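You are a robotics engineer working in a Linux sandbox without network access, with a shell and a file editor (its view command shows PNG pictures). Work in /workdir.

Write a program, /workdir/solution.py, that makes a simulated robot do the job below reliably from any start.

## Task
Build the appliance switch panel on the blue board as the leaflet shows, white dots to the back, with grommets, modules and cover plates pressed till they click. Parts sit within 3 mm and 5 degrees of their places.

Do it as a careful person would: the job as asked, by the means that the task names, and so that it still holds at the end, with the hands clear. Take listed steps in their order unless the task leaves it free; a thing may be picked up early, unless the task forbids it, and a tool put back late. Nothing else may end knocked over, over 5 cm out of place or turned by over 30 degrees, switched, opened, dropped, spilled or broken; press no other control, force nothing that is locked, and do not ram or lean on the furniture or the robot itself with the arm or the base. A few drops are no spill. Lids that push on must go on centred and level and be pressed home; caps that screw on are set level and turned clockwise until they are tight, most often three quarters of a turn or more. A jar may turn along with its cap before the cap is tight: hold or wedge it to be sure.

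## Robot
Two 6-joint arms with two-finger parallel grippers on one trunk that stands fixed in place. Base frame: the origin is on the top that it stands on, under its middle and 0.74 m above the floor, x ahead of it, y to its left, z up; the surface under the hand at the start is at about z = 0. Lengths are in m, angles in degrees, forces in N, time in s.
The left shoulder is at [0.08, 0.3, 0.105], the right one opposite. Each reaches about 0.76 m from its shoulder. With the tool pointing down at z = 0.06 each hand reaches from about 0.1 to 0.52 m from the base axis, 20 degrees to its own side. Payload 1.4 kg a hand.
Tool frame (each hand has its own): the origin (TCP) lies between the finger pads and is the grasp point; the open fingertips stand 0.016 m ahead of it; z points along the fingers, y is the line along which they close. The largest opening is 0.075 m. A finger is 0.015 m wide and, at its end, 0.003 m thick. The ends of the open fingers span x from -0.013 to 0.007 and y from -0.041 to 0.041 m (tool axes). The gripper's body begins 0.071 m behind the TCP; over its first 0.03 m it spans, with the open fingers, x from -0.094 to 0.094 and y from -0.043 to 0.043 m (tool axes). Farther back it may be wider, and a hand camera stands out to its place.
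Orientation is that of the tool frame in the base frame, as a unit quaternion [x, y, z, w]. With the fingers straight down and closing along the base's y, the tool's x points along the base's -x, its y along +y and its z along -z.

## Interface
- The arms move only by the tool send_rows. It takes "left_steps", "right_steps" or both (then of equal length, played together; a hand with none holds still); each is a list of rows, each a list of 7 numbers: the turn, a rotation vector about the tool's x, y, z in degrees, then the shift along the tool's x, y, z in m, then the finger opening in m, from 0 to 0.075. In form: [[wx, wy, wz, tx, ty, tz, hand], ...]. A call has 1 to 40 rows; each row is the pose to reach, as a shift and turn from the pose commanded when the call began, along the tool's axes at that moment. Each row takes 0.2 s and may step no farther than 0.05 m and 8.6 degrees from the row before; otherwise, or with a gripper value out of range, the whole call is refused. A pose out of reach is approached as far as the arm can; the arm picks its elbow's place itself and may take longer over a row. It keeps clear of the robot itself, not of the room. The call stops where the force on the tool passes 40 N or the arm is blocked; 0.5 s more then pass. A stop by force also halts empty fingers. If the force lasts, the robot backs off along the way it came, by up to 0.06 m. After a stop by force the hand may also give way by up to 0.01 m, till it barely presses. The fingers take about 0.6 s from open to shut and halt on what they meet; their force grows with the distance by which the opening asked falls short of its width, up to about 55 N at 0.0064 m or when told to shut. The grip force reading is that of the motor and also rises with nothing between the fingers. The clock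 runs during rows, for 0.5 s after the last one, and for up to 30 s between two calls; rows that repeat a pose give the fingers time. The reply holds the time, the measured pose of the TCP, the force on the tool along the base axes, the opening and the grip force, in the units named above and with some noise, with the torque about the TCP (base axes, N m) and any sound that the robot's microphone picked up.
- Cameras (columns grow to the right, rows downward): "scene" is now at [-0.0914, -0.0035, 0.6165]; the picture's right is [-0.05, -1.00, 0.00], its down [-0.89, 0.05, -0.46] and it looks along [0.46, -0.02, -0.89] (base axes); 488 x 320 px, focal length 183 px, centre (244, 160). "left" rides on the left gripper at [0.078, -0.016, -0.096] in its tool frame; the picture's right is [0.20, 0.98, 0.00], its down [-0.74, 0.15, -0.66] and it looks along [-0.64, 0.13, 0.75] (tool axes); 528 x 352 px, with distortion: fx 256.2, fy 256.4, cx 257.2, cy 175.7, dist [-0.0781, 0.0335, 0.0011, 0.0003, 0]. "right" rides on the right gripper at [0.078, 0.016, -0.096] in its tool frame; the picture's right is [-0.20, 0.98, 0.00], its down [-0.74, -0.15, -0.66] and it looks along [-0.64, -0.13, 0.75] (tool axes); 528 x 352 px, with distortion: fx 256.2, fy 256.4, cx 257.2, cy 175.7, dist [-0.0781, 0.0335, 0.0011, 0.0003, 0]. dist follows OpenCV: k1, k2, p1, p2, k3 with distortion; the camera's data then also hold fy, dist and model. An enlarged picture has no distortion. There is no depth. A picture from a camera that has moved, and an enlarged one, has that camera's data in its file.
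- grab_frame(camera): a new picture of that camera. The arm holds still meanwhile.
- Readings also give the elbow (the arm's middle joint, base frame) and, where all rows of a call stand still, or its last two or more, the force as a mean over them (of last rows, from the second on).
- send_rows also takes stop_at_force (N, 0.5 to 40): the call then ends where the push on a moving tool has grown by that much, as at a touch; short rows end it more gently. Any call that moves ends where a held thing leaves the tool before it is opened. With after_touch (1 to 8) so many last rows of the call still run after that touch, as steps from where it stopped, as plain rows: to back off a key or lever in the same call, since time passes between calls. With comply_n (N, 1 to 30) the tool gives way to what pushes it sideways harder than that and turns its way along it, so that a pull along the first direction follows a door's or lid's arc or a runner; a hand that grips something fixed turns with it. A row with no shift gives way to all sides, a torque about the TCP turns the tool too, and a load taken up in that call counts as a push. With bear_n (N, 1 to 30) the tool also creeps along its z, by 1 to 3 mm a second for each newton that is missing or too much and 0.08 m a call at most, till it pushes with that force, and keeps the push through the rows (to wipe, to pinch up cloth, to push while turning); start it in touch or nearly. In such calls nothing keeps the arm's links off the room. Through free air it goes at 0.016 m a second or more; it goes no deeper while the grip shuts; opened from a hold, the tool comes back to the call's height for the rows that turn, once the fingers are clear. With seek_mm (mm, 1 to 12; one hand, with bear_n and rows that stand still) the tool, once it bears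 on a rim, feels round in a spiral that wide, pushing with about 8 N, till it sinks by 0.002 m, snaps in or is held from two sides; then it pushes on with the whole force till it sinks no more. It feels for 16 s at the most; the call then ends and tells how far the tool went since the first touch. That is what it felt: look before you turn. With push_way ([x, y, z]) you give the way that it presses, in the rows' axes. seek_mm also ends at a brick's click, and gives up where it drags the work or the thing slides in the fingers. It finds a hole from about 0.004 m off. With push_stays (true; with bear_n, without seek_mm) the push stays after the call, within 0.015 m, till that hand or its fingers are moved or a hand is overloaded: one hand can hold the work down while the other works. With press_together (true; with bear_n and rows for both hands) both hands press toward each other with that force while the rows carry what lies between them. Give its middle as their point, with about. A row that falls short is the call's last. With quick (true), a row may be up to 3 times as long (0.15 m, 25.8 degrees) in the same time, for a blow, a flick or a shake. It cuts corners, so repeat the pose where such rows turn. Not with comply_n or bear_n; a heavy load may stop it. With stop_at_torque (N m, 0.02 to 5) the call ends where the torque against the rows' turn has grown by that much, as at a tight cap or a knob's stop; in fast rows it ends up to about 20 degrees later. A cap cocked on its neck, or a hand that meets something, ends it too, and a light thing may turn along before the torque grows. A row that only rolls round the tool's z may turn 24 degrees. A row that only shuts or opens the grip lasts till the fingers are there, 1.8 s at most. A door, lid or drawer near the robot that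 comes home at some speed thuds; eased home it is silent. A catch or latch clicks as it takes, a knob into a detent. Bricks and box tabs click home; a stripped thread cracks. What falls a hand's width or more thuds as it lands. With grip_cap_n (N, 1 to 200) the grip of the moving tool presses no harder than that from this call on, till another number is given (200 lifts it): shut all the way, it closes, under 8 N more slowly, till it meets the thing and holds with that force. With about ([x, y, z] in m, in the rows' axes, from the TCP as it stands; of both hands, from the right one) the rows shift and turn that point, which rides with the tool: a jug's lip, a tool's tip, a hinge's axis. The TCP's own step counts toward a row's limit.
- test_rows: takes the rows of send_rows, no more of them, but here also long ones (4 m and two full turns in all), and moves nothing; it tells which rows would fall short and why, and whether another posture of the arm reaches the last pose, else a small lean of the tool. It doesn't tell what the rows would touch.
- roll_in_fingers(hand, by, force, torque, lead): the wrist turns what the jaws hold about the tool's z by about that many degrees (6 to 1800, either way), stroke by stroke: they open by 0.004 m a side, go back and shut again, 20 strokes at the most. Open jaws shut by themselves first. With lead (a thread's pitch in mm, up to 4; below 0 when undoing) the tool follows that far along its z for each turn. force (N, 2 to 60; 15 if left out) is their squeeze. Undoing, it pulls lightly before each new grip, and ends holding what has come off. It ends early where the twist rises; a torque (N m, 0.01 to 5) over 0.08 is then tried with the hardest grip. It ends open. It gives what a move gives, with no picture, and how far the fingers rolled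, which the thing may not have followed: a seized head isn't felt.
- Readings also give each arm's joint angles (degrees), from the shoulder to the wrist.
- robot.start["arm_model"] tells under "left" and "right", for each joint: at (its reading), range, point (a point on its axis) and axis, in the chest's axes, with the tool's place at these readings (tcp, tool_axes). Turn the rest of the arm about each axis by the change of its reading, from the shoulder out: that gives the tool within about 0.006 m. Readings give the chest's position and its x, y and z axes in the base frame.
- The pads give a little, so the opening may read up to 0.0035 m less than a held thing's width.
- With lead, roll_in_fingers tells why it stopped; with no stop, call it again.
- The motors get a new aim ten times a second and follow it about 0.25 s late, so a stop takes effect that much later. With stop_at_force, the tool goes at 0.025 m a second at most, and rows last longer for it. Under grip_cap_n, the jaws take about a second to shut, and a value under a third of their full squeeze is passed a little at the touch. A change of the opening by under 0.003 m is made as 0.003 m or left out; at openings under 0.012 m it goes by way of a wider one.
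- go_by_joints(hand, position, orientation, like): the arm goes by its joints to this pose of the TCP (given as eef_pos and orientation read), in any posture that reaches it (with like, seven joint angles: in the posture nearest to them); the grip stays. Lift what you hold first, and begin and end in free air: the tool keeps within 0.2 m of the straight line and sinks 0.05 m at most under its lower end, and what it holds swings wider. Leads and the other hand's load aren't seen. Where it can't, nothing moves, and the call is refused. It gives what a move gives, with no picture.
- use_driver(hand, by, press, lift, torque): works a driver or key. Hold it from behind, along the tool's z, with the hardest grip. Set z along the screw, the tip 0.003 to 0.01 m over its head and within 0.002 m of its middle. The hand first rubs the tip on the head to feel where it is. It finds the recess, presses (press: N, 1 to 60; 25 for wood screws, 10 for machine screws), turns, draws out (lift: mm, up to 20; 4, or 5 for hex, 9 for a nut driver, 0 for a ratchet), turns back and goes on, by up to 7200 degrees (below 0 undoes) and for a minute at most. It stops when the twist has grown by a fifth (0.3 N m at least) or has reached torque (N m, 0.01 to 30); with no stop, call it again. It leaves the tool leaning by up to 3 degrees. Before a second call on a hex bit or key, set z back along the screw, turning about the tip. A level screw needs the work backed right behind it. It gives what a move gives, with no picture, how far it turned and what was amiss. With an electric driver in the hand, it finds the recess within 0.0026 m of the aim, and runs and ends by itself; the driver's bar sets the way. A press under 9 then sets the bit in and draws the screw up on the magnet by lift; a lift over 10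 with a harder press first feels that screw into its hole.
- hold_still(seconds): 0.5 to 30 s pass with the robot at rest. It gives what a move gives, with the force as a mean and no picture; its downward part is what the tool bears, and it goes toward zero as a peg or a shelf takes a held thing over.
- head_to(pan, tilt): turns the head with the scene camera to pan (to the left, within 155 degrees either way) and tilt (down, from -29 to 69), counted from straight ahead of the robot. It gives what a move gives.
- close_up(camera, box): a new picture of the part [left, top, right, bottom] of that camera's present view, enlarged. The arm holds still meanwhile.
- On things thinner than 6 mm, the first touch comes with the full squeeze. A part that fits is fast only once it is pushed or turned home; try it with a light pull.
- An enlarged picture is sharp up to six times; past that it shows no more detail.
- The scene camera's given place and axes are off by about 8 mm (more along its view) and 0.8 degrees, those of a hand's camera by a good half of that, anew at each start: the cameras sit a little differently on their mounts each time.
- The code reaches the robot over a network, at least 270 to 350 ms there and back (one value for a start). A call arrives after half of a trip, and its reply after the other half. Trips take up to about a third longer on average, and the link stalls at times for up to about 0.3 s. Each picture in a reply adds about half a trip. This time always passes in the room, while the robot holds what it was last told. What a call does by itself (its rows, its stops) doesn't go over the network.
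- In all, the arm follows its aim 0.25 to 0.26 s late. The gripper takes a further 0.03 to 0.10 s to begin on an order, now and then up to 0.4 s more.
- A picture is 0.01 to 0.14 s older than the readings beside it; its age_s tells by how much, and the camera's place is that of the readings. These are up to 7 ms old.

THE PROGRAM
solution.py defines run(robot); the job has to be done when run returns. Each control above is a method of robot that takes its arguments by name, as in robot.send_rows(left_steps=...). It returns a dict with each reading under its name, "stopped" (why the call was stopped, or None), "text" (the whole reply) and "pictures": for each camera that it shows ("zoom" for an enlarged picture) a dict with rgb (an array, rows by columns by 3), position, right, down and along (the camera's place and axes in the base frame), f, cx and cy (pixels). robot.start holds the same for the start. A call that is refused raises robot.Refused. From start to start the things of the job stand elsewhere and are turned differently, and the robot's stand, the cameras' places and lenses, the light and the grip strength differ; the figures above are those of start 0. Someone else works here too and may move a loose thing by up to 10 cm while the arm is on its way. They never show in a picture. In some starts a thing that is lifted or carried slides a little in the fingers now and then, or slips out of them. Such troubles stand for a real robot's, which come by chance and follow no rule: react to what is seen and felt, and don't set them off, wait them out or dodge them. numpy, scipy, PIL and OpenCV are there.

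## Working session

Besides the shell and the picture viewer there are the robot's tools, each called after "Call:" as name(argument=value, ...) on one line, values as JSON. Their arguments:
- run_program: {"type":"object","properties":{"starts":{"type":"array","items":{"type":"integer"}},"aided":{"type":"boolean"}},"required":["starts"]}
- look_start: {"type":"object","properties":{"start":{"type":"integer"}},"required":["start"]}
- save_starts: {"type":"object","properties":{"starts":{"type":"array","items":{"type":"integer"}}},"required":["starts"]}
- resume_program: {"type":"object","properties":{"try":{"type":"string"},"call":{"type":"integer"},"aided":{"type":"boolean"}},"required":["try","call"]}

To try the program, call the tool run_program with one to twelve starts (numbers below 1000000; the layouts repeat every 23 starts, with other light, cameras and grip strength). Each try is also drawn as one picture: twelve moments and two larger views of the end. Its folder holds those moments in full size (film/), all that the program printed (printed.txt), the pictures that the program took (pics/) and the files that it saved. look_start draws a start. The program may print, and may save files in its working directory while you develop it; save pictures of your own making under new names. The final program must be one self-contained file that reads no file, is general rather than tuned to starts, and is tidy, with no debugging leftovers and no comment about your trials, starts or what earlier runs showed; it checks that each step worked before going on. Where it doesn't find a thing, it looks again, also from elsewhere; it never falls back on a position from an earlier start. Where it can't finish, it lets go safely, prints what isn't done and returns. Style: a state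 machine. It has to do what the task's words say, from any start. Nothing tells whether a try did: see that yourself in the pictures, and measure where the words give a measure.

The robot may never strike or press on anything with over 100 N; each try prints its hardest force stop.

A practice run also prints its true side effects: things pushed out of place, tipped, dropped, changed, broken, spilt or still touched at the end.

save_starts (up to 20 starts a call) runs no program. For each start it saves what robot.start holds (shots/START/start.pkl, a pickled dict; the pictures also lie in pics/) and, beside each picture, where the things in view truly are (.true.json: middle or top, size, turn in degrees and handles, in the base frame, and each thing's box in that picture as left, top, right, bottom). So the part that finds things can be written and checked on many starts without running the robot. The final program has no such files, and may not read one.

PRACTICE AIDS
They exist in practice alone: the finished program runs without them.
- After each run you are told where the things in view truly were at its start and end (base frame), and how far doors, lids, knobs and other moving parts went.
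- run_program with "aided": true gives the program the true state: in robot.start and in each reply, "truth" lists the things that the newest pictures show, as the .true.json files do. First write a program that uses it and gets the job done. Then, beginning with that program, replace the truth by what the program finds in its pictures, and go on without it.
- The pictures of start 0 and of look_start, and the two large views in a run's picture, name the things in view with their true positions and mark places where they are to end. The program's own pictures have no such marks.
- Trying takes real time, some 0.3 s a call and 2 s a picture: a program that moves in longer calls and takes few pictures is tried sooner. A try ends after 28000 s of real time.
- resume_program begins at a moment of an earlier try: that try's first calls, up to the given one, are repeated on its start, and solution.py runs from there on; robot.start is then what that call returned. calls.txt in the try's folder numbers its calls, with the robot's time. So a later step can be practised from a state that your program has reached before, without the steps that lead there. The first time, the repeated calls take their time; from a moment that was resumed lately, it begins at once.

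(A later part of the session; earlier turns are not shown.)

```bash
cd /workdir && cat src/30_vision* src/40_belief*
```

```text
# ---------------------------------------------------------------- vision

Match = namedtuple('Match', 'pose twist cov support share')
GUESSES = np.random.default_rng(0).normal(size=(3000, 6)) * np.linspace(0, 1.4, 3000)[:, None] ** 0.5


class View:
    """An undistorted picture. Poses are in the camera's axes here."""

    def __init__(self, picture):
        self.rgb = picture['rgb']
        self.focal = picture['f']
        self.centre = np.array([picture['cx'], picture['cy']]) - 0.5
        self.size = np.array(self.rgb.shape[1::-1])
        self.image = cv2.GaussianBlur(16 * np.sqrt(self.rgb.astype(np.float32) + 8), (0, 0), 0.7)

    def project(self, points):
        return self.centre + self.focal * points[..., :2] / np.maximum(points[..., 2:], 1)

    def hidden(self, points, scene):
        """Which points lie behind one of the scene's (shape, pose)."""
        x, y = self.project(points).T
        hidden = np.zeros(len(points), bool)
        for shape, pose in scene:
            for corners, planes in shape.solids:
                outline = self.project(apply(pose, corners))
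                (left, top), (right, bottom) = outline.min(0), outline.max(0)
                near = np.flatnonzero((x > left) & (x < right) & (y > top) & (y < bottom) & ~hidden)
                if len(near):
                    planes = planes @ inv(pose)
                    slope = 1e-9 - planes[:, :3] @ points[near].T
                    crossing = 1 - (0.12 + planes[:, 3:]) / slope
                    hidden[near] = np.where(slope < 0, crossing, 0).max(0).clip(0) < np.where(slope > 0, crossing, 1).min(0).clip(max=1)
        return hidden

    def shows(self, points, scene):
        """Which points lie in the picture, with none of the scene's (shape, pose) before them."""
        pixels = self.project(points)
        seen = ((pixels > 3) & (pixels < self.size - 4)).all(1) & (points[:, 2] > 20)
        seen[seen] = ~self.hidden(points[seen], scene)
        return seen

    def samples(self, shape, pose, scene):
        """Points on the edges in sight, the edges' normals in the picture, and the share that is in sight."""
        ends = apply(pose, shape.edges)
        gap = max(4.0, 1.2 * self.focal / max(pose[2, 3], 50))
        length = norm(self.project(ends[:, 1]) - self.project(ends[:, 0]), axis=1)
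        count = np.floor(np.minimum(length / gap, 200) + np.arange(len(ends)) * 0.618 % 1).astype(int)
        edge = np.repeat(np.arange(len(ends)), count)
        along = (np.arange(len(edge)) - np.repeat(np.cumsum(count) - count, count) + 0.5) / count[edge]
        direction = ends[edge, 1] - ends[edge, 0]
        points = ends[edge, 0] + direction * along[:, None]
        facing = ~self.hidden(points, [(shape, pose)])
        points, direction = points[facing], direction[facing]
        seen = self.shows(points, scene)
        tangent = self.project(points + 1e-3 * direction) - self.project(points)
        tangent /= norm(tangent, axis=1, keepdims=True) + 1e-12
        return points[seen], (tangent[:, ::-1] * (-1, 1))[seen], seen.sum() / max(len(seen), 1)

    def slopes(self, points, normals, pose):
        """How far each edge point moves along its normal, in pixels, with a twist of the thing."""
        depth = points[:, 2:]
        push = np.c_[normals, -(normals * points[:, :2] / depth).sum(1)] * self.focal / depth @ pose[:3, :3]
        return np.c_[np.cross(apply(inv(pose), points), push), push]

    def contrast(self, points, normals, reach):
        """The offsets along each normal, in half pixels, and the picture's contrast across it there."""
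        offsets = np.arange(-2 * reach - 2, 2 * reach + 3) / 2
        profile = 0
        for aside in (-1.5, 0, 1.5):
            middle = self.project(points) + aside * normals[:, ::-1] * (1, -1)
            grid = (middle[:, None] + offsets[:, None] * normals[:, None]).astype(np.float32)
            profile = profile + cv2.remap(self.image, grid, None, cv2.INTER_CUBIC, borderMode=cv2.BORDER_REPLICATE)
        return offsets[1:-1], np.sqrt(((profile[:, 2:] - profile[:, :-2]) ** 2).mean(2)) / 3

    def edges(self, points, normals, reach):
        """The offsets of the contrast's peaks along each normal, and how clear each is (0 to 1)."""
        offsets, contrast = self.contrast(points, normals, reach)
        left, middle, right = contrast[:, :-2], contrast[:, 1:-1], contrast[:, 2:]
        peak = (middle > left) & (middle >= right)
        fine = 0.25 * (left - right) / np.minimum(left + right - 2 * middle, -1e-6)
        return offsets[1:-1] + fine * peak, peak * middle ** 2 / (middle ** 2 + 3)

    def guess(self, shape, pose, cov, scene):
        """The pose within this uncertainty whose edges fall best on the picture's."""
        points, normals, _ = self.samples(shape, pose, scene)
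        if len(points) < 12:
            return pose
        some = slice(None, None, len(points) // 250 + 1)
        twists = GUESSES @ np.linalg.cholesky(cov).T
        moves = self.slopes(points[some], normals[some], pose) @ twists.T
        reach = int(min(3 * moves.std() + 4, 80))
        _, clear = self.edges(points[some], normals[some], reach)
        blur = max(2.0, 0.4 * moves.std())
        clear = cv2.dilate(clear.astype(np.float32), np.ones((1, int(blur) | 1), np.uint8))
        clear = np.pad(cv2.GaussianBlur(clear, (0, 1), blur / 2), ((0, 0), (1, 1)))
        index = np.clip(np.rint(2 * moves).astype(int) + 2 * reach + 1, 0, clear.shape[1] - 1)
        score = np.take_along_axis(clear, index, 1).mean(0) - 0.004 * (GUESSES ** 2).sum(1)
        return pose @ from_twist(twists[score.argmax()])

    def match(self, shape, expected, cov, scene):
        """Fits the shape's edges to the picture, near the expected pose.

        Gives the pose, what the edges alone say (a twist from that pose and its
        covariance), how well the picture supports them and the share of them in sight.
        """
        cov = cov + np.diag(spread(0.1, 0.1, 0.15, 0.15) ** 2)
        pose = self.guess(shape, self.guess(shape, expected, cov, scene), cov / 12, scene)
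        for width in (1.2, 0.8, 0.5, 0.35):
            points, normals, share = self.samples(shape, pose, scene)
            if len(points) < 12:
                return Match(pose, None, None, 0.0, 0.0)
            width = max(width * self.focal / points[:, 2].mean(), 0.7)
            offsets, clear = self.edges(points, normals, int(3 * width + 2))
            slopes = self.slopes(points, normals, pose)
            prior = to_twist(inv(pose) @ expected)
            twist = np.zeros(6)
            for _ in range(4):
                weight = clear * np.exp(-0.5 * ((offsets - (slopes @ twist)[:, None]) / width) ** 2)
                support = weight.max(1).mean()
                weight /= (weight.sum(1, keepdims=True) + 0.15) * 4 * width ** 2
                info = slopes.T @ (slopes * weight.sum(1, keepdims=True))
                pull = slopes.T @ (weight * offsets).sum(1)
                twist = np.linalg.solve(info + inv(cov), pull + np.linalg.solve(cov, prior))
            pose = pose @ from_twist(twist)
        alone = inv(info + np.diag(spread(30, 30, 50, 50) ** -2))
        return Match(pose, alone @ (pull - info @ twist), alone, support, share)

    def pixels(self, points):
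        x, y = np.clip(np.rint(self.project(points)).astype(int), 0, self.size - 1).T
        return y, x

    def colour(self, points):
        return np.median(self.rgb[self.pixels(points)], 0)

    def plain(self, points):
        """Whether these points are all of about one colour."""
        colours = self.image[self.pixels(points)]
        return np.percentile(norm(colours - np.median(colours, 0), axis=1), 75) < 9

    def tint(self, kind, pose, scene):
        """Which of its colours a thing of this kind has at this pose, if any; the mat round it is the measure."""
        scene = [(kind.shape, pose), *scene]
        around = circle(2, 0) * np.r_[1.4 * kind.shape.extent + 10, 0]
        patch, mat = (points[self.shows(points, scene)] for points in (apply(pose, kind.patch), apply(pose, around)))
        if min(len(patch), len(mat)) < 4:
            return None
        ratio = self.colour(patch) / (self.colour(mat) + 1)
        light, glare = (grid.reshape(-1, 1) for grid in np.meshgrid(np.arange(0.7, 1.5, 0.05), np.arange(0, 0.75, 0.05)))
        misfits = [(norm(light * COLOURS[name] + glare - ratio, axis=1) + 0.1 * glare[:, 0]).min() for name in kind.colours]
        return kind.colours[np.argmin(misfits)] if min(misfits) < 0.16 else None

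    def spot(self, camera, kind, area):
        """Poses on the table, within the area, at which the picture shows something like this kind's face."""
        edges = kind.face.edges
        radius = norm(edges[..., :2], axis=2).max()
        cell, pitch, least = (1.25, 10, 0.45) if kind.shape.small else (2.5, 4, 0.35)
        plane = inv(camera) @ shift(*area[0], edges[0, 0, 2]) @ np.diag([cell, cell, 1, 1])
        lens = np.array([[self.focal, 0, self.centre[0]], [0, self.focal, self.centre[1]], [0, 0, 1]])
        size = tuple(((area[1] - area[0]) / cell).astype(int).tolist())
        flat = cv2.warpPerspective(self.image, lens @ plane[:3, [0, 1, 3]], size, borderValue=[np.nan] * 3,
                                   flags=cv2.INTER_LINEAR | cv2.WARP_INVERSE_MAP)
        gx, gy = (np.nan_to_num(cv2.Sobel(flat, cv2.CV_32F, *order, scale=1 / 8)) for order in ((1, 0), (0, 1)))
        power = (gx * gx + gy * gy).sum(2) + 25
        field = [cv2.GaussianBlur(part.sum(2) / power, (0, 0), 0.7) for part in (gx * gx - gy * gy, 2 * gx * gy)]

        pairs = [(a + (b - a) * t, b - a) for a, b in edges for t in np.arange(0.5, norm(b - a)) / norm(b - a)]
        points, ways = (np.array(column) @ (1, 1j, 0) for column in zip(*pairs))
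        half = int(radius / cell) + 2
        yaws = np.arange(0, 1 if kind is GROMMET else 180, pitch)
        best, turned = np.zeros_like(power), np.zeros_like(power)
        for yaw in yaws:
            spun = np.exp(1j * yaw * DEG)
            cells = np.rint(points * spun / cell + half * (1 + 1j))
            kernel = np.zeros((2 * half + 1,) * 2, complex)
            np.add.at(kernel, (cells.imag.astype(int), cells.real.astype(int)), -(ways * spun / np.abs(ways)) ** 2 / len(ways))
            score = cv2.filter2D(field[0], -1, kernel.real) + cv2.filter2D(field[1], -1, kernel.imag)
            turned[score > best] = yaw
            best = np.maximum(best, score)
        peaks = np.argwhere((best == cv2.dilate(best, np.ones((15, 15), np.uint8))) & (best > least))
        peaks = sorted(peaks.tolist(), key=lambda peak: -best[tuple(peak)])
        return [inv(camera) @ shift(*(area[0] + cell * np.array([column, row]))) @ turn(z=turned[row, column] - 180)
                for row, column in peaks[:30]]
# ---------------------------------------------------------------- belief

class Belief:
    """A Kalman filter over all uncertain poses and arm errors."""

    def __init__(self):
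        self.cov = np.zeros((0, 0))
        self.owners = []

    def add(self, deviations, correct):
        """Takes on new unknowns; correct(change) is called with each change of them."""
        slot = slice(len(self.cov), len(self.cov) + len(deviations))
        self.cov = np.pad(self.cov, (0, len(deviations)))
        self.owners.append((slot, correct))
        self.loosen(slot, deviations)
        return slot

    def loosen(self, slot, deviations):
        self.cov[slot, slot] += np.diag(deviations ** 2)

    def fade(self, slot, deviations, keep=0.0):
        """Forgets all but a share of what is known of these unknowns."""
        self.cov[slot, :] *= keep
        self.cov[:, slot] *= keep
        self.loosen(slot, deviations * np.sqrt(1 - keep ** 2))

    def update(self, slopes, surprise, noise):
        gain = self.cov @ slopes.T @ inv(slopes @ self.cov @ slopes.T + noise)
        self.cov -= gain @ slopes @ self.cov
        self.cov = (self.cov + self.cov.T) / 2
        change = gain @ surprise
        for slot, correct in self.owners:
            correct(change[slot])


class Body:
    """Something at an uncertain offset from its parent; with no parent, from the base frame."""

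    def __init__(self, belief, parent, offset, deviations):
        self.belief, self.parent, self.offset = belief, parent, offset
        self.slot = belief.add(deviations, self.correct)

    def correct(self, twist):
        self.offset = self.offset @ from_twist(twist)

    def attach(self, parent, offset, deviations):
        self.parent, self.offset = parent, offset
        self.belief.fade(self.slot, deviations)

    @property
    def pose(self):
        return self.offset if self.parent is None else self.parent.pose @ self.offset

    def slopes(self):
        """The twist of this body for a change in each of the filter's unknowns."""
        if self.parent is None:
            slopes = np.zeros((6, len(self.belief.cov)))
        else:
            slopes = adjoint(inv(self.offset)) @ self.parent.slopes()
        slopes[:, self.slot] += np.eye(6)
        return slopes

    def seen_from(self, camera):
        """Its pose in the camera's axes, that pose's slopes and its covariance."""
        pose = inv(camera.pose) @ self.pose
        slopes = self.slopes() - adjoint(inv(pose)) @ camera.slopes()
        return pose, slopes, slopes @ self.belief.cov @ slopes.T

    def observe(self, camera, match):
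        pose, slopes, _ = self.seen_from(camera)
        surprise = to_twist(inv(pose) @ match.pose) + match.twist
        self.belief.update(slopes, surprise, match.cov + np.diag(spread(0.15, 0.1, 0.1, 0.1) ** 2))
```

```bash
cd /workdir && cat src/50_arm* src/60_world*
```

```text
# ---------------------------------------------------------------- arm

JOINTS = [0, 1, 3, 4, 5, 6]
PLAY = 0.12 * DEG           # how far the first joint trails its reading
WOBBLE = spread(0.12, 0.12, 0.5, 0.5)
STIFFNESS = 1e3 * np.array([80, 88, 84, 15, 14, 12])        # of the joints, in N mm a radian
TOUCH = 6.0                 # the upright force, in N, that tells of a touch
WIDE_OPEN = 75.0
CLOSE_IN = 215.0            # within this distance of its foot or the head's post, the arm may meet the robot
LEAST_BEND = 30 * DEG       # of the elbow; straighter than this, the arm follows its aim badly
PICTURE = (528, 352)


class Setback(Exception):
    """A step didn't work out; the job has to look and choose anew."""


class NoWay(Setback):
    """The arm has stayed where it was, as it has no free way to its goal."""


def camera_reading(picture):
    axes = Rotation.from_matrix(np.c_[picture['right'], picture['down'], picture['along']])
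    return frame(axes.as_matrix(), 1e3 * np.asarray(picture['position']))


class Linkage:
    """An arm's kinematics as read, and as they truly are with the errors learnt so far."""

    def __init__(self, start, side, belief):
        model, chest = start['arm_model'][side], np.array(start['chest position'])
        self.zero = np.radians(model['at'])[JOINTS]
        self.limits = np.radians(model['range'])[JOINTS]
        self.limits[2, 0] = LEAST_BEND
        self.axes = np.array(model['axis'])[JOINTS]
        self.axes /= norm(self.axes, axis=1, keepdims=True)
        self.points = 1e3 * (np.array(model['point'])[JOINTS] + chest)
        self.base = self.points[0] * (1, 1, 0)
        self.home = frame(Rotation.from_matrix(np.transpose(model['tool_axes'])).as_matrix(), 1e3 * (model['tcp'] + chest))
        self.errors = np.zeros((4, 6))      # joint offsets, sag for each mm of lever, base twist, tool twist
        deviations = np.r_[[1.5 * DEG] * 6, [0.003 * DEG] * 6, spread(0.7, 0.3, 4, 4), spread(0.7, 0.7, 2, 2)]
        self.belief, self.slot = belief, belief.add(deviations, self.correct)
        self.joints = self.zero
        self.play = np.zeros(6)

    def correct(self, change):
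        self.errors += change.reshape(4, 6)

    def as_read(self, joints):
        """The tool's pose, and its twist for a turn of each joint."""
        pose, axes, points = np.eye(4), [], []
        for axis, point, angle in zip(self.axes, self.points, joints - self.zero):
            axes.append(pose[:3, :3] @ axis)
            points.append(apply(pose, point))
            turned = rotation(axis * angle)
            pose = pose @ frame(turned, point - turned @ point)
        pose = pose @ self.home
        return pose, np.c_[axes @ pose[:3, :3], np.cross(axes, pose[:3, 3] - points) @ pose[:3, :3]].T

    def levers(self, joints):
        """The lever of the hand's weight about each joint."""
        pose, slopes = self.as_read(joints)
        return -pose[2, :3] @ (slopes[3:] + np.cross(slopes[:3].T, (0, 0, -100)).T)

    def truly(self, joints):
        offsets, sag, base, tool = self.errors
        pose, slopes = self.as_read(joints + offsets + sag * self.levers(joints))
        return shift(*self.base) @ from_twist(base) @ shift(*-self.base) @ pose @ from_twist(tool), slopes

    @property
    def pose(self):
        return self.truly(self.joints - self.play)[0]

    def slopes(self):
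        pose, by_joint = self.truly(self.joints)
        slopes = np.zeros((6, len(self.belief.cov)))
        by_base = adjoint(inv(pose) @ shift(*self.base))
        slopes[:, self.slot] = np.c_[by_joint, by_joint * self.levers(self.joints), by_base, np.eye(6)]
        return slopes

    def read(self, pose, near):
        """The joint readings that go with this reading of the tool; failing those, the ones given as near."""
        joints = self.invert(self.as_read, pose, near)
        return near if joints is None else joints

    @staticmethod
    def invert(model, goal, joints):
        for _ in range(16):
            pose, slopes = model(joints)
            error = to_twist(inv(pose) @ goal)
            if np.abs(error * (100, 100, 100, 1, 1, 1)).max() < 0.01:
                return joints
            step = np.linalg.lstsq(slopes, error, rcond=None)[0]
            joints = joints + step * min(1, 0.5 / np.abs(step).max())
        return None

    def solve(self, goal, margin=3):
        """The joint readings that put the tool at this pose, or None if it is out of reach."""
        x, y, _ = self.outward(goal)
        bearing = np.arctan2(y, x) / DEG
        roll = (bearing - heading(goal)) % 360 - 180
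        mirror = np.sign(self.axes[0, 2])
        joints = self.invert(self.truly, goal, np.radians([mirror * bearing, 15, 90, 60, 90, mirror * roll]))
        if joints is not None and (np.abs(joints - self.limits.mean(1)) < np.ptp(self.limits, axis=1) / 2 - margin * DEG).all():
            return joints
        return None

    def outward(self, pose):
        """The level vector from the arm's foot to this pose."""
        return (pose[:3, 3] - self.base) * (1, 1, 0)

    def lifted(self, pose, rise):
        """The pose raised; close in, it also draws away from the arm's foot."""
        way = self.outward(pose)
        away = np.clip(CLOSE_IN - norm(way), 0, np.interp(rise, (0, 32, 160), (0, 8, 136)))
        return shift(*way / norm(way) * away) @ raised(pose, rise)

    def solve_leaning(self, goal):
        """As solve, with the fingers leaning outward as far as the reach demands."""
        axis = np.cross(self.outward(goal), (0, 0, 1))
        tips = apply(goal, TIPS)
        for lean in (0, 1, 2, 3, 4, 6, 8, 10, 13, 16, 20, 25, 30, 36, 43):
            joints = self.solve(shift(*tips) @ frame(rotation(axis / norm(axis) * lean * DEG)) @ shift(*-tips) @ goal)
            if joints is not None:
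                return joints
        return None


class Arm:
    """One arm with its gripper and camera."""

    def __init__(self, robot, side, belief):
        self.robot, self.side, self.belief = robot, side, belief
        self.linkage = Linkage(robot.start, side, belief)
        self.hand = Body(belief, self.linkage, np.eye(4), WOBBLE)
        self.reply = robot.start
        self.aim = self.reading
        self.linkage.joints = self.linkage.read(self.aim, self.linkage.zero)
        self.mount = inv(self.aim) @ camera_reading(robot.start['pictures'][side])
        self.camera = Body(belief, self.hand, self.mount, spread(0.6, 0.6, 5, 5))
        self.lens = View(robot.start['pictures'][side])
        self.asked = WIDE_OPEN
        self.calibrated = False
        self.sounds = []

    @property
    def reading(self):
        axes = Rotation.from_quat(self.reply[self.side + '_orientation']).as_matrix()
        return frame(axes, 1e3 * np.array(self.reply[self.side + '_eef_pos']))

    @property
    def opening(self):
        return 1e3 * self.reply[self.side + '_opening']

    @property
    def touching(self):
        return abs(self.reply[self.side + '_contact_force'][2]) > TOUCH

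    @property
    def joints(self):
        return self.linkage.joints

    def note(self, reading):
        """Takes in a new reading of the tool's pose."""
        linkage = self.linkage
        joints = linkage.read(reading, np.radians(self.reply[self.side + '_joint angles'])[JOINTS])
        moved = joints - linkage.joints
        linkage.joints = joints
        linkage.play[0] = np.clip(linkage.play[0] + moved[0], -PLAY, PLAY)
        keep = np.exp(-np.abs(moved).max() / (6 * DEG))
        self.hand.offset = from_twist(keep * to_twist(self.hand.offset))
        self.belief.fade(self.hand.slot, WOBBLE, keep)

    def rows(self, poses, opening):
        rows, turned = [], np.zeros(3)
        for pose in poses:
            twist = to_twist(inv(self.aim) @ pose)
            way = twist[:3] / DEG
            turned = min(way, way - 360 * way / (norm(way) + 1e-9), key=lambda choice: norm(choice - turned))
            rows.append(np.r_[turned, twist[3:] / 1e3, min(opening, WIDE_OPEN) / 1e3].tolist())
        return {self.side + '_steps': rows}

    def allows(self, path, opening):
        """Whether the arm keeps clear of itself at all these joint readings."""
        poses = [self.linkage.as_read(joints)[0] for joints in path]
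        way_there = [self.linkage.as_read(joints)[0] for joints in np.linspace(self.joints, path[0], 8)[1:-1]]
        text = self.robot.test_rows(**self.rows(way_there + poses, opening))['text']
        last_short = re.search(r'fall short: row [\d, ]*?(\d+) \(', text)
        return last_short is None or int(last_short[1]) <= len(way_there)

    def send(self, poses):
        """Runs through these poses, as read. True if nothing stopped it."""
        for first in range(0, len(poses), 40):
            batch = poses[first:first + 40]
            self.reply = self.robot.send_rows(**self.rows(batch, self.asked))
            self.note(self.reading)
            self.sounds += re.findall(r'snap|click|pop|thud', str(self.reply.get('heard')))
            if self.reply['stopped'] or 'out of reach' in self.reply['text']:
                self.aim = self.reading
                return False
            self.aim = batch[-1]
        return True

    @property
    def lead(self):
        """How far the joints' command is ahead of them."""
        return self.linkage.read(self.aim, self.joints) - self.joints

    def command(self, path, pace):
        """Commands these joint angles one after the other, by at most pace mm a row."""
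        limits = self.linkage.limits + (0.5 * DEG, -0.5 * DEG)
        poses = []
        for start, end in itertools.pairwise([self.joints + self.lead, *np.clip(path, *limits.T)]):
            for count in itertools.count(1):
                leg = [self.linkage.as_read(joints)[0] for joints in np.linspace(start, end, count + 1)]
                if all((np.array(apart(*pair)) < (pace, 8)).all() for pair in itertools.pairwise(leg)):
                    break
            poses += leg[1:]
        return self.send(poses)

    def travel(self, path, pace=35.0):
        """Goes through these joint readings, in free air."""
        if not self.command(np.array(path) + self.linkage.play, pace):
            raise Setback(f'the arm was stopped on its way ({self.reply["stopped"]})')

    def push(self, force=0.0, point=np.zeros(3)):
        """Stays where it is and pushes straight down on a point; with no force, it lets up."""
        pose, slopes = self.linkage.truly(self.joints)
        down = -force * pose[2, :3]
        torques = slopes.T @ np.r_[np.cross(apply(inv(pose), point), down), down]
        return self.command([self.joints + torques / STIFFNESS] * 3, pace=4)

    def move(self, goal, pace=6.0):
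        """Takes the hand straight to a pose nearby; the command keeps its lead over the arm."""
        start, ahead = self.hand.pose, inv(self.hand.offset)
        twist = to_twist(inv(start) @ goal)
        count = max(int(max(norm(twist[3:]) / pace, norm(twist[:3]) / (4 * DEG))) + 1, 3)
        path = [self.joints]
        for share in np.arange(1, count + 1) / count:
            path.append(self.linkage.invert(self.linkage.truly, start @ from_twist(share * twist) @ ahead, path[-1]))
            if path[-1] is None:
                raise Setback('the hand cannot reach its place')
        return self.command(np.array(path[1:]) + self.lead + self.linkage.play, pace)

    def reach(self, goal, limits, pace=6.0):
        """Moves till the joints' friction leaves the hand within these limits. False if it meets something."""
        for _ in range(7):
            if within(off(self.hand.pose, goal), limits):
                break
            if not self.move(goal, pace) or self.touching and not within(off(self.hand.pose, goal), limits):
                return False
        return True

    def attainable(self, goal):
        """This pose of the hand, leaning as far as the reach demands."""
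        joints = self.linkage.solve_leaning(goal @ inv(self.hand.offset))
        if joints is None:
            raise Setback('the hand cannot reach its place')
        return self.linkage.truly(joints)[0] @ self.hand.offset

    def grip(self, opening):
        self.asked = opening
        self.send([self.aim] * 5)

    def snap(self, points=None):
        """A picture, enlarged to show these points if any are given."""
        size = np.array(PICTURE)
        middle, zoom = size / 2, 1
        if points is not None:
            pixels = np.clip(self.lens.project(apply(inv(self.camera.pose), points)), 0, size)
            zoom = np.clip((size / (np.ptp(pixels, axis=0) + 24)).min(), 1, 4)
            middle = np.clip((pixels.min(0) + pixels.max(0)) / 2, size / zoom / 2, size - size / zoom / 2)
        box = np.rint(np.r_[middle - size / zoom / 2, middle + size / zoom / 2]).astype(int).tolist()
        picture = self.robot.close_up(camera=self.side, box=box)['pictures']['zoom']
        self.note(camera_reading(picture) @ inv(self.mount))
        return View(picture)

    def calibrate(self):
        """Finds where the camera sits on the hand, from the open fingers in its picture."""
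        self.grip(WIDE_OPEN)
        self.mount = inv(self.reading) @ camera_reading(self.robot.grab_frame(camera=self.side)['pictures'][self.side])
        fingers = hand_shape(round(self.opening, 1))
        view = self.snap(apply(self.hand.pose, fingers.edges.reshape(-1, 3)))
        for _ in range(2):
            pose, _, cov = self.hand.seen_from(self.camera)
            match = view.match(fingers, pose, cov, [])
            self.calibrated = match.support > 0.6
            if self.calibrated:
                self.hand.observe(self.camera, match)
# ---------------------------------------------------------------- world

AREA = np.array([[50.0, -640.0], [600.0, 280.0]])       # the part of the table that is searched
SUPPORT = 0.5           # the least support at which a thing counts as seen
ON_TABLE = spread(0.2, 20, 40, 0.3)
NUDGED = spread(0, 6, 5, 0)
JOLTED = spread(0.5, 0.5, 1.5, 1.5)         # how far the hand may have moved unknown to its joints


class Thing(Body):
    """The board or a part. It rides on the table, the hand or the board."""

    def __init__(self, belief, kind, colour):
        super().__init__(belief, None, np.eye(4), np.zeros(6))
        self.kind, self.colour = kind, colour
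        self.seen = False       # it has a pose, if only an old one
        self.found = False      # it was there at the last look

    def __str__(self):
        return f'{self.colour} {self.kind.name}'

    @property
    def corners(self):
        return apply(self.pose, self.kind.shape.corners)

    @property
    def placed(self):
        """Whether its pose is known, and that of the thing it rides on."""
        return self.found and (not isinstance(self.parent, Thing) or self.parent.placed)

    def put_down(self, deviations):
        """Takes it as standing on the table, under where it is."""
        self.attach(None, shift(*self.pose[:2, 3]) @ turn(z=heading(self.pose)), deviations)


class World:
    """Finds the things with the arm's camera and keeps track of them."""

    def __init__(self, belief, arm):
        self.belief, self.arm = belief, arm
        self.board = Thing(belief, BOARD, 'slate')
        self.stand = Thing(belief, STAND, 'white')
        self.things = [self.board, self.stand] + [Thing(belief, step.kind, step.colour) for step in LEAFLET]

    def scene(self, but=None):
        """All that may hide a thing from the camera."""
        back = inv(self.arm.camera.pose)
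        things = [(thing.kind.shape, back @ thing.pose) for thing in self.things
                  if thing.placed and thing is not but and (but is None or thing.parent is not but)]
        return [(hand_shape(round(self.arm.opening)), inv(self.arm.camera.offset)), *things]

    def built(self, thing):
        """A thing's shape with the parts that ride on it."""
        shape = Shape().add(thing.kind.shape, np.eye(4))
        for part in self.things:
            if part.found and part.parent is thing:
                shape.add(part.kind.shape, part.offset)
        return shape

    def fit(self, view, thing, slack=np.zeros(6)):
        pose, _, cov = thing.seen_from(self.arm.camera)
        return view.match(self.built(thing), pose, cov + np.diag(slack ** 2), self.scene(thing))

    def track(self, view, thing, slack=NUDGED):
        """Corrects a thing's pose from a picture. False if it isn't within the slack of where it was."""
        match, wider = self.fit(view, thing), self.fit(view, thing, slack + JOLTED)
        moved = wider.support > match.support + 0.05
        if max(match.support, wider.support * moved) < SUPPORT:
            return False
        if moved:
            self.belief.loosen(thing.slot, slack)
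            self.belief.loosen(self.arm.hand.slot, JOLTED)
        thing.observe(self.arm.camera, wider if moved else match)
        return True

    def look(self, thing, slack=NUDGED):
        return self.track(self.arm.snap(thing.corners), thing, slack)

    def confirm(self, view, thing, slack=NUDGED):
        """As track; if that fails it takes a second, wider picture, and then gives the thing up as lost."""
        thing.found = self.track(view, thing, slack) or self.track(self.arm.snap(), thing, 2 * slack)
        if not thing.found:
            raise Setback(f'the {thing} is not where it was')

    def review(self, view):
        """Checks that the loose things in this picture are still where they were."""
        for thing in self.things:
            if thing.found and thing.parent is None and thing is not self.stand:
                match = self.fit(view, thing)
                if match.share > 0.8 and match.support < 0.6:
                    thing.found = self.look(thing)
                elif match.share > 0.5 and match.support > 0.6:
                    thing.observe(self.arm.camera, match)

    def discover(self):
        """Looks for the missing things from where the arm stands."""
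        view = self.arm.snap()
        self.review(view)
        for kind in KINDS:
            if self.missing(kind):
                for pose in view.spot(self.arm.camera.pose, kind, AREA):
                    if self.missing(kind) and not self.taken(kind, pose):
                        self.identify(view, kind, pose)
            if self.board.found and not self.stand.found:
                self.find_stand(view)

    def find_stand(self, view):
        """Looks for the leaflet behind the board, so that the hand can keep off it."""
        back, cov = inv(self.arm.camera.pose), np.diag(spread(0.5, 4, 14, 2) ** 2)
        x, y = self.board.pose[:2, 3]
        seeds = [shift(x + ahead, y + aside) @ turn(z=-90) for ahead in range(140, 320, 25) for aside in range(-160, 121, 28)]
        matches = [view.match(STAND.shape, back @ seed, cov, self.scene()) for seed in seeds]
        match = max(matches, key=lambda match: match.support * (match.share > 0.3))
        if match.support > SUPPORT and match.share > 0.3:
            self.adopt(self.stand, match)

    def adopt(self, thing, match):
        """Takes a match for a thing that stands on the table."""
        thing.parent, thing.offset = None, self.arm.camera.pose @ match.pose
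        thing.put_down(ON_TABLE)
        thing.observe(self.arm.camera, match._replace(cov=match.cov + np.diag(spread(1, 0.3, 2, 2) ** 2) * (thing is self.stand)))
        thing.seen = thing.found = True

    def missing(self, kind=None):
        return [thing for thing in self.things if not thing.found and (kind is None or thing.kind is kind)]

    def taken(self, kind, pose):
        """Whether something known already explains what the camera shows there."""
        eye = self.arm.camera.pose[:3, 3]
        top = apply(self.arm.camera.pose @ pose, np.array([0, 0, kind.top]))
        for thing in self.things:
            if thing.found and thing.parent is None and thing is not self.stand:
                ray = apply(inv(thing.pose), np.linspace(top, top + 0.1 * (eye - top), 8))
                if (np.abs(ray[:, :2]) < thing.kind.shape.extent + 5).all(1).any():
                    return True
        return False

    def identify(self, view, kind, pose):
        """Takes a closer look at what may be a missing thing."""
        arm, scene = self.arm, self.scene()
        cov = np.diag(spread(2.5, 4, 1.5, 1.5) ** 2)
        cov[3:, 3:] += np.outer(inv(pose)[:3, 3], inv(pose)[:3, 3]) * 0.03 ** 2
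        colours, shape = [thing.colour for thing in self.missing(kind)], self.built(self.missing(kind)[0])
        if view.tint(kind, pose, scene) not in colours or view.match(shape, pose, cov, scene).support < 0.4:
            return
        view = arm.snap(apply(arm.camera.pose @ pose, 1.2 * shape.corners))
        match = view.match(shape, pose, cov, scene)
        if kind is SWITCH:
            whiteness = [view.colour(apply(match.pose @ turn(z=yaw), DOT)).min() for yaw in (0, 180)]
            if max(whiteness) < 1.25 * min(whiteness):
                return
            match = view.match(shape, match.pose @ turn(z=180 * np.argmax(whiteness)), cov / 4, scene)
        colour, place = view.tint(kind, match.pose, scene), arm.camera.pose @ match.pose
        sure = match.support > 0.55 and view.plain(apply(match.pose, kind.patch)) if kind.shape.small else match.support > 0.47
        if sure and match.share > 0.75 and colour in colours:
            thing = min((thing for thing in self.missing(kind) if thing.colour == colour),
                        key=lambda thing: apart(thing.pose, place)[0])
            self.adopt(thing, match)
```

```bash
cd /workdir && cat src/70_planner* src/80_job*
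```

```text
# ---------------------------------------------------------------- planner

# hold: the tool's pose in the part's axes; width: of the part there; opening: of the fingers before and after.
Grip = namedtuple('Grip', 'hold width opening')
# goal: the part's pose on the board, or on the table if it is only put down for a better hold.
Plan = namedtuple('Plan', 'grip goal on_board')
HOVER = 22.0            # how high over its hold the hand takes its last look
LEANS = (0, 6, 12, 18, 24, 30, 36, -10, -20, -30, -40)
POST = Shape().solid(circle(84, 0), circle(84, 700))
ARM_FOOT = Shape().solid(circle(84, 0), circle(84, 130))


def hold(kind, side, lean, along=0.0):
    """The tool's pose in a part's axes. At side 0 the camera is on its right; the hand leans that way."""
    tips = shift(along, 0, kind.grip + 6 * abs(np.sin(lean * DEG)))
    return tips @ turn(z=side) @ turn(x=180) @ turn(y=-lean) @ shift(z=-FINGERTIP)


def holds(kind, easy):
    """The ways to hold a part of this kind, with its width between the fingers, the best first."""
    sides = range(0, 360, 30) if kind is GROMMET else (0, 180, 270, 90) if kind.shape.small else (0, 180)
    ways = itertools.product(sides, LEANS[:2] if easy else LEANS, (0,) if easy or kind.shape.small else (0, 25, 50))
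    ways = sorted(ways, key=lambda way: abs(way[1]) + 0.6 * way[2] + 20 * (way[0] % 180 == 90))
    found = [(hold(kind, side, lean, along), kind.waist[0 if side % 180 == 90 else 1]) for side, lean, along in ways]
    if kind.bar and not easy:
        ways = itertools.product(LEANS, (90, 270), (-1, 1))
        found += [(hold(kind, side, lean, end * (kind.waist[0] - kind.bar) / 2), kind.bar) for lean, side, end in ways]
    return found


def outline(shape, z):
    """Points all round a shape, at this height."""
    corners = rectangle(*2 * shape.extent, z)
    return np.concatenate([np.linspace(corners[i - 1], corners[i], 10) for i in range(4)])


def backed(tool, distance):
    return tool @ shift(z=-distance)


class Planner:
    """Chooses holds and routes that the arm can reach and that keep clear of things."""

    def __init__(self, arm, world):
        self.arm, self.world = arm, world

    def obstacles(self, but=None):
        """For each thing in the way its shape, the inverse of its pose and the berth to give it."""
        fixed = [(POST, np.eye(4), 0), (ARM_FOOT, shift(*-self.arm.linkage.base), 0)]
        return fixed + [(thing.kind.shape, inv(thing.pose), 10 * (thing.kind is STAND))
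                        for thing in self.world.things if thing.seen and thing is not but]

    @staticmethod
    def clearance(pose, spheres, obstacles, floor=-3):
        points, radii = apply(pose, spheres[:, :3]), spheres[:, 3]
        gap = (points[:, 2] - radii).min() - floor
        for shape, back, berth in obstacles:
            local = apply(back, points)
            near = np.abs(local[:, :2]).max(1) - radii < shape.extent.max() + berth + 20
            if near.any():
                gap = min(gap, (shape.distance(local[near]) - radii[near]).min() - berth)
        return gap

    def reaches(self, tool, before, opening, obstacles, room):
        """Whether the hand can come straight to this pose from the one before, with this much room."""
        if any(self.arm.linkage.solve(pose, margin=4) is None for pose in (before, tool)):
            return False
        spheres = hand_spheres(opening, self.arm.camera.offset)
        way = (tool + share * (before - tool) for share in np.linspace(0, 1.5, 6))
        clear = all(self.clearance(pose, spheres, obstacles) > room for pose in way)
        return clear and self.spares_itself(tool, before, opening, min(2 + 4 * room, 7))

    def spares_itself(self, tool, before, opening, margin):
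        """Whether the arm can get down to these poses and up again, even if they turn out that much closer in."""
        linkage = self.arm.linkage
        way = min(linkage.outward(tool), tool[:3, 3] * (1, 1, 0), key=norm)
        if norm(way) > CLOSE_IN:
            return True
        tool, before = (shift(*-margin * way / norm(way)) @ pose for pose in (tool, before))
        poses = [linkage.lifted(before, rise) for rise in (96, 64, 32, 16, 0)] + [linkage.lifted(tool, rise) for rise in (0, 16, 32)]
        path = [linkage.solve_leaning(pose) for pose in poses]
        return all(joints is not None for joints in path) and self.arm.allows(path, opening)

    def takes(self, kind, pose, obstacles, easy=False):
        """The grips with which a part can be taken from this pose; the easy ones are upright and have room."""
        for room, spare in ((3, 12), (1.2, 7), (0.2, 4))[:1 if easy else 3]:
            for grasp, width in holds(kind, easy):
                if self.reaches(pose @ grasp, backed(pose @ grasp, HOVER), width + spare, obstacles, room):
                    yield Grip(grasp, width, width + spare)

    def fitting(self, kind, grips, seat, obstacles):
        """A plan that puts a part home with one of these grips, or None."""
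        seats = [seat @ turn(z=yaw) for yaw in range(0, 360, 30)] if kind is GROMMET else [seat]
        for grip in grips:
            if grip.width in kind.waist and -grip.hold[2, 2] > np.cos(21 * DEG) and apply(grip.hold, TIPS)[2] < kind.grip + 4:
                for goal in sorted(seats, key=lambda goal: abs(heading(goal @ grip.hold))):
                    tool = self.world.board.pose @ goal @ grip.hold
                    if self.reaches(tool, raised(tool, kind.entry - kind.seat + 6), grip.width + 3, obstacles, 0.2):
                        return Plan(grip, goal, True)
        return None

    def free_places(self, part, obstacles):
        """Poses on the table with room round them, the nearest first."""
        rim = np.insert(outline(part.kind.shape, 15), 3, 0, axis=1)
        spots = [part.pose[:2, 3]] + [np.array([x, y]) for x in range(180, 470, 30) for y in range(-480, 130, 30)]
        for x, y in sorted(spots, key=lambda spot: norm(spot - part.pose[:2, 3])):
            for yaw in (-90, -65, -115):
                pose = shift(x, y) @ turn(z=yaw)
                if norm(self.arm.linkage.outward(pose)) > CLOSE_IN and self.clearance(pose, rim, obstacles) > 12:
                    yield pose

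    def resting(self, grips, places, obstacles):
        """A plan that puts a part down at one of these places with one of these grips, or None."""
        for grip, pose in itertools.product(grips, places):
            if self.reaches(pose @ grip.hold, raised(pose @ grip.hold, 10), grip.opening, obstacles, 1.2):
                return Plan(grip, pose, False)
        return None

    def plan(self, part, grips, seat, fitter):
        """Puts a part home with one of these grips, or else down where the fitter's planner finds it easy."""
        kind, obstacles = part.kind, self.obstacles(part)
        grips, spare = itertools.tee(grips)
        plan = self.fitting(kind, grips, seat, obstacles) if self.arm is fitter.arm and part.found else None
        grips = list(itertools.islice(spare, 8)) if plan is None else []
        if grips:
            places = (pose for pose in self.free_places(part, obstacles)
                      if fitter.fitting(kind, fitter.takes(kind, pose, obstacles, easy=True), seat, obstacles))
            plan = self.resting(grips, itertools.islice(places, 30), obstacles)
        return plan

    def route(self, goal, load=None):
        """Joint readings that lead up, across and down to this pose of the hand, or to these readings."""
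        arm, linkage = self.arm, self.arm.linkage
        opening = max(arm.opening, arm.asked)
        spheres, obstacles = hand_spheres(opening, arm.camera.offset), self.obstacles(load)
        if load is not None:
            rim = apply(load.offset, outline(load.kind.shape, 0))
            spheres = np.r_[spheres, np.c_[rim, np.zeros(len(rim))]]
        rises = np.arange(0, 161, 16)
        ups = [arm.joints] + [linkage.solve_leaning(linkage.lifted(arm.hand.pose, rise)) for rise in rises[1:]]
        downs = [goal] if goal.ndim == 1 else [linkage.solve_leaning(linkage.lifted(goal, rise)) for rise in rises]
        ups, downs = (list(itertools.takewhile(lambda joints: joints is not None, leg)) for leg in (ups, downs))
        heights = sorted(itertools.product(range(len(ups)), range(len(downs))), key=norm)
        for room, (i, j) in itertools.product((14, 3), heights):
            count = int(np.abs(ups[i] - downs[j]).max() / (2.5 * DEG)) + 3
            across = np.linspace(ups[i], downs[j], count)
            scattered = across[np.argsort(np.arange(-1, count - 1) * 0.618 % 1)]
            if all(self.clearance(linkage.truly(joints)[0], spheres, obstacles, floor=30) > room for joints in scattered):
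                if arm.allows(across[::count // 30 + 1], opening + 10):
                    return ups[1:i + 1] + downs[j::-1]
        raise NoWay('there is no free way')
# ---------------------------------------------------------------- job

# Joint readings, in degrees, from which the hand camera looks down on the table.
LOOKOUTS = np.radians([(0, -10, 100, 70, 60, 90), (30, -10, 100, 70, 60, 90), (30, 15, 65, 80, 60, 90),
                       (-15, 5, 80, 78, 60, 90), (-40, -10, 100, 70, 60, 90), (-65, -20, 105, 80, 60, 90),
                       (-15, -25, 110, 85, 120, -90), (15, 5, 80, 78, 120, -90)])
PARKED = np.radians((-50, -30, 110, 75, 90, 0))
TRIES = 12              # for each step of the leaflet
PRESSES = (6, 10, 14, 18, 22, 26, 30, 34, 37, 42, 48)       # N
DITHER = ((0, 0), (0, 0.7), (0, -0.7), (0.7, 0), (-0.7, 0))     # of the aim, after a part has jammed
IN_HAND, SLID, SEATED = spread(1.5, 2, 1.2, 1), spread(7, 4, 4, 4), spread(0.4, 0.7, 0.6, 0.4)
ROUGH, FINE, LINED_UP = spread(1.5, 1.5, 1.5, 4), spread(1, 1, 1, 0.8), spread(0.6, 0.6, 0.6, 1.8)
AS_PLANNED, HOME = spread(3, 4, 3, 1.8), spread(3.5, 3.5, 2.2, 1.8)


class State(Enum):
    PREPARE = auto()
    SEARCH = auto()
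    CHOOSE = auto()
    SWAP = auto()
    APPROACH = auto()
    GRASP = auto()
    CARRY = auto()
    SET_DOWN = auto()
    ALIGN = auto()
    INSERT = auto()
    PRESS = auto()
    RELEASE = auto()
    CHECK = auto()
    RECOVER = auto()
    GIVE_UP = auto()
    FINISH = auto()
    END = auto()


AFTER_SETBACK = {State.GIVE_UP: State.FINISH, State.FINISH: State.END}      # all other states go on to RECOVER


class Job:
    """The state machine. Each state is a method that gives the next state or raises a Setback.

    The right arm, the fitter, builds the panel; the left one hands on what is out of its reach.
    """

    def __init__(self, robot):
        self.robot, self.belief = robot, Belief()
        self.fitter, self.helper = (Arm(robot, side, self.belief) for side in ('right', 'left'))
        self.world = World(self.belief, self.fitter)
        self.board = self.world.board
        self.fitted = []        # the parts of the steps that are done
        self.part = self.plan = None
        self.tries = self.misses = self.jams = 0

    def run(self, state=State.PREPARE):
        while state is not State.END:
            try:
                state = getattr(self, state.name.lower())()
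            except (Setback, self.robot.Refused) as setback:
                print(f'{state.name}: {setback}')
                self.misses += state in (State.APPROACH, State.GRASP)
                self.jams += state in (State.INSERT, State.PRESS)
                state = AFTER_SETBACK.get(state, State.RECOVER)
        for step in LEAFLET[len(self.fitted):]:
            print(f'Not done: the {step.colour} {step.kind.name} in the {"back" if step.y == BACK else "front"} box.')

    # What the states share.

    @property
    def arm(self):
        return self.world.arm

    @property
    def other_arm(self):
        return self.helper if self.arm is self.fitter else self.fitter

    @property
    def planner(self):
        return Planner(self.arm, self.world)

    @property
    def step(self):
        return LEAFLET[len(self.fitted)]

    @property
    def load(self):
        """The part in hand, if any."""
        return self.part if self.part is not None and self.part.parent is self.arm.hand else None

    @property
    def present_grip(self):
        return self.plan.grip._replace(hold=inv(self.part.offset))

    @property
    def held_as_planned(self):
        return within(off(self.present_grip.hold, self.plan.grip.hold), AS_PLANNED)

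    @property
    def clicked(self):
        return self.arm.sounds[-1:] in (['snap'], ['click'])

    @property
    def host(self):
        """What the part of this step fits into, and that thing's own seat on the board."""
        step = self.step
        for done, part in reversed(list(zip(LEAFLET, self.fitted))):
            if done.y == step.y and done.kind is step.kind.host and (done.kind is YOKE or done.x == step.x):
                return part, seat_of(done)
        return self.board, np.eye(4)

    @property
    def target(self):
        """Where the part in hand is to end."""
        host, seat = self.host
        return host.pose @ inv(seat) @ self.plan.goal if self.plan.on_board else self.plan.goal

    def hand_at(self, height):
        """The hand's pose that holds the part this high over its target."""
        place = raised(self.target, height) @ shift(*DITHER[self.jams % len(DITHER)])
        return self.arm.attainable(place @ inv(self.part.offset))

    def go(self, goal):
        self.arm.travel(self.planner.route(goal, self.load), pace=35 if self.load is None else 20)

    def rise(self, height):
        return self.arm.reach(self.arm.attainable(raised(self.arm.hand.pose, height)), ROUGH)

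    def lookouts(self, things):
        """The lookouts, those first that face where these things were last seen."""
        def aside(lookout):
            back = inv(self.arm.linkage.truly(lookout)[0] @ self.arm.camera.offset)
            rays = [apply(back, thing.pose[:3, 3]) for thing in things if thing.seen]
            return min((-ray[2] / norm(ray) for ray in rays), default=0)
        return sorted(LOOKOUTS + np.radians([4, 3, -2, -2, 0, 6]) * np.sin(2 * self.tries), key=aside)

    def survey(self, lookout):
        self.go(lookout)
        if self.load is None:
            if not self.arm.calibrated:
                self.arm.calibrate()
            if self.arm.asked > 0:
                self.arm.grip(0)
        self.world.discover()

    def watch(self):
        """Looks at the part and at its place, and gives its twist from there."""
        part, world, host = self.part, self.world, self.host[0]
        around = apply(self.target, rectangle(*2 * part.kind.shape.extent + 40, part.kind.entry - part.kind.seat))
        view = self.arm.snap(np.r_[part.corners, around])
        world.confirm(view, self.board)
        if host is not self.board:
            world.track(view, host, SEATED)
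        world.confirm(view, part, SLID)
        return off(part.pose, self.target)

    # The states.

    def prepare(self):
        for arm, posture in ((self.helper, PARKED), (self.fitter, LOOKOUTS[0])):
            arm.travel([np.r_[arm.joints[0], posture[1:]], posture])
        return State.SEARCH

    def search(self):
        """Looks from one place after another till nothing is missing."""
        for lookout in self.lookouts(self.world.missing()):
            if all(thing is self.load for thing in self.world.missing()):
                break
            with suppress(NoWay):
                self.survey(lookout)
        return State.CHOOSE

    def choose(self):
        """Picks the part for the next step, the arm, the grip and where to take it."""
        if len(self.fitted) == len(LEAFLET):
            return State.FINISH
        self.tries += 1
        if self.tries > TRIES:
            return State.GIVE_UP
        if not self.board.found:
            raise Setback('the board is not to be found')
        step, fitter = self.step, Planner(self.fitter, self.world)
        if self.load is not None:
            plan = self.planner.plan(self.part, [self.present_grip], seat_of(step), fitter)
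            if plan is None:
                raise Setback(f'there is no place for the {self.part}')
            self.plan = plan
            return State.CARRY
        parts = [thing for thing in self.world.things if thing.found and thing not in self.fitted
                 and thing.kind is step.kind and thing.colour == step.colour]
        parts = [part for part in parts if part.parent is self.board] or parts
        for arm in (self.arm, self.other_arm):
            planner = Planner(arm, self.world)
            for part in sorted(parts, key=lambda part: norm(part.pose[:3, 3] - arm.linkage.base)):
                grips = rotated(planner.takes(part.kind, part.pose, planner.obstacles(part)), self.misses)
                plan = planner.plan(part, grips, seat_of(step), fitter)
                if plan is not None:
                    self.part, self.plan = part, plan
                    return State.APPROACH if arm is self.arm else State.SWAP
        raise Setback(f'no {step.colour} {step.kind.name} is in reach')

    def swap(self):
        """Parks one arm and brings out the other."""
        self.go(PARKED)
        self.world.arm = self.other_arm
        self.survey(self.lookouts([self.part])[0])
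        return State.SEARCH

    def approach(self):
        """Brings the open fingers round the part, looking at it on the way."""
        arm, part, grip = self.arm, self.part, self.plan.grip
        planned = part.pose
        arm.asked = grip.opening
        self.go(backed(planned @ grip.hold, HOVER + 20))
        for distance, limits in ((HOVER, ROUGH), (0, FINE), (0, FINE)):
            self.world.confirm(arm.snap(part.corners), part)
            if not within(off(part.pose, planned), spread(8, 8, 10, 10)):
                return State.CHOOSE
            if not arm.reach(backed(part.pose @ grip.hold, distance), limits):
                raise Setback(f'the fingers meet something at the {part}')
        return State.GRASP

    def grasp(self):
        """Shuts the fingers, lifts the part a little and sees how it is held."""
        arm, part, grip = self.arm, self.part, self.plan.grip
        arm.grip(0)
        if not -5 < arm.opening - grip.width < 7:
            arm.grip(grip.opening)
            raise Setback(f'the fingers have missed the {part}')
        offset = inv(arm.hand.pose) @ part.pose
        part.attach(arm.hand, shift(y=-offset[1, 3]) @ offset, IN_HAND)
        if not self.rise(10):
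            raise Setback(f'the {part} does not come up')
        self.world.confirm(arm.snap(part.corners), part, SLID)
        return State.CARRY if self.held_as_planned else State.CHOOSE

    def carry(self):
        kind = self.part.kind
        self.go(self.hand_at(kind.hover - kind.seat if self.plan.on_board else 15))
        return State.ALIGN if self.plan.on_board else State.SET_DOWN

    def set_down(self):
        """Lowers the part on to the table and lets go of it."""
        arm, part = self.arm, self.part
        part.found = self.world.look(part, SLID)
        for height in (6, -1):
            if not arm.reach(self.hand_at(height), LINED_UP, pace=3):
                break
        arm.push()
        arm.grip(self.plan.grip.opening)
        part.put_down(spread(0.2, 3, 2, 0.3))
        arm.reach(arm.attainable(backed(arm.hand.pose, HOVER)), ROUGH)
        return State.SEARCH if arm is self.fitter else State.SWAP

    def align(self):
        """Lines the part up, by sight, just over where it starts to fit."""
        kind = self.part.kind
        entry = kind.entry - kind.seat
        self.belief.loosen(self.board.slot, spread(0.05, 0.3, 0.7, 0.1))
        self.belief.loosen(self.part.slot, IN_HAND / 4)
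        self.arm.sounds.clear()
        self.watch()
        for height, limits in ((entry + 12, ROUGH), (entry + 4, LINED_UP)):
            for _ in range(3):
                if not self.held_as_planned:
                    return State.CHOOSE
                if not self.arm.reach(self.hand_at(height), limits, pace=4):
                    raise Setback(f'the {self.part} does not get over its place')
                self.watch()
                if within(off(self.arm.hand.pose, self.hand_at(height)), 1.4 * limits):
                    break
        return State.INSERT

    def insert(self):
        """Lowers the part into its place till it rests there."""
        kind = self.part.kind
        entry = kind.entry - kind.seat
        for height in np.linspace(entry - 3, 0.5, int(entry / 8) + 2):
            if not self.arm.reach(self.hand_at(height), spread(1.2, 1.2, 1, 2), pace=2):
                break
        self.arm.push(3, self.part.pose[:3, 3])
        if not within(self.watch(), spread(5, 5, 2.5, 4.5)):
            raise Setback(f'the {self.part} has jammed')
        return State.PRESS

    def press(self):
        """Presses the part home: lightly, or harder and harder if it has to click."""
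        point, clicks = self.part.pose[:3, 3], self.part.kind.clicks
        for force in PRESSES if clicks else PRESSES[:1]:
            if self.clicked or not self.arm.push(force, point):
                break
        self.arm.push()
        if clicks and not self.clicked:
            raise Setback(f'the {self.part} does not click')
        return State.RELEASE

    def release(self):
        """Lets go of the part in its place and draws the fingers off it."""
        arm, part = self.arm, self.part
        arm.grip(max(arm.opening + 1, self.plan.grip.width) + 4)
        part.attach(self.board, inv(self.board.pose) @ self.target, SEATED)
        self.belief.loosen(arm.hand.slot, JOLTED)
        self.rise(max(BOX_RIM - part.kind.seat, 0) + 14)
        return State.CHECK

    def check(self):
        """A part is home if its click has held, or else if it is seen there. If not, it is taken again."""
        part = self.part
        if self.clicked if part.kind.clicks else within(self.watch(), HOME):
            self.fitted.append(part)
            self.tries = self.misses = self.jams = 0
        else:
            print(f'CHECK: the {part} is not home')
        return State.CHOOSE

    def recover(self):
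        """Lets up and finds out whether the part is still in hand."""
        self.tries += 1
        if self.tries > TRIES:
            return State.GIVE_UP
        self.arm.push()
        if self.load is not None and self.arm.opening < 0.6 * self.plan.grip.width:
            print(f'RECOVER: the {self.part} has slipped out')
            self.part.put_down(ON_TABLE)
            self.part.found = False
        return State.SWAP if self.arm is self.helper and self.load is None else State.SEARCH

    def give_up(self):
        """Puts down what is in hand."""
        if self.load is not None:
            planner, obstacles = self.planner, self.planner.obstacles(self.part)
            self.plan = planner.resting([self.present_grip], planner.free_places(self.part, obstacles), obstacles) or self.plan
            self.carry()
            self.set_down()
        return State.FINISH

    def finish(self):
        self.go(PARKED)
        return State.END


def rotated(choices, count):
    """The choices, with so many of the first moved to the end."""
    first = list(itertools.islice(choices, count))
    return itertools.chain(choices, first)


def seat_of(step):
    return shift(step.x, step.y, step.kind.seat)


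def run(robot):
    Job(robot).run()
```

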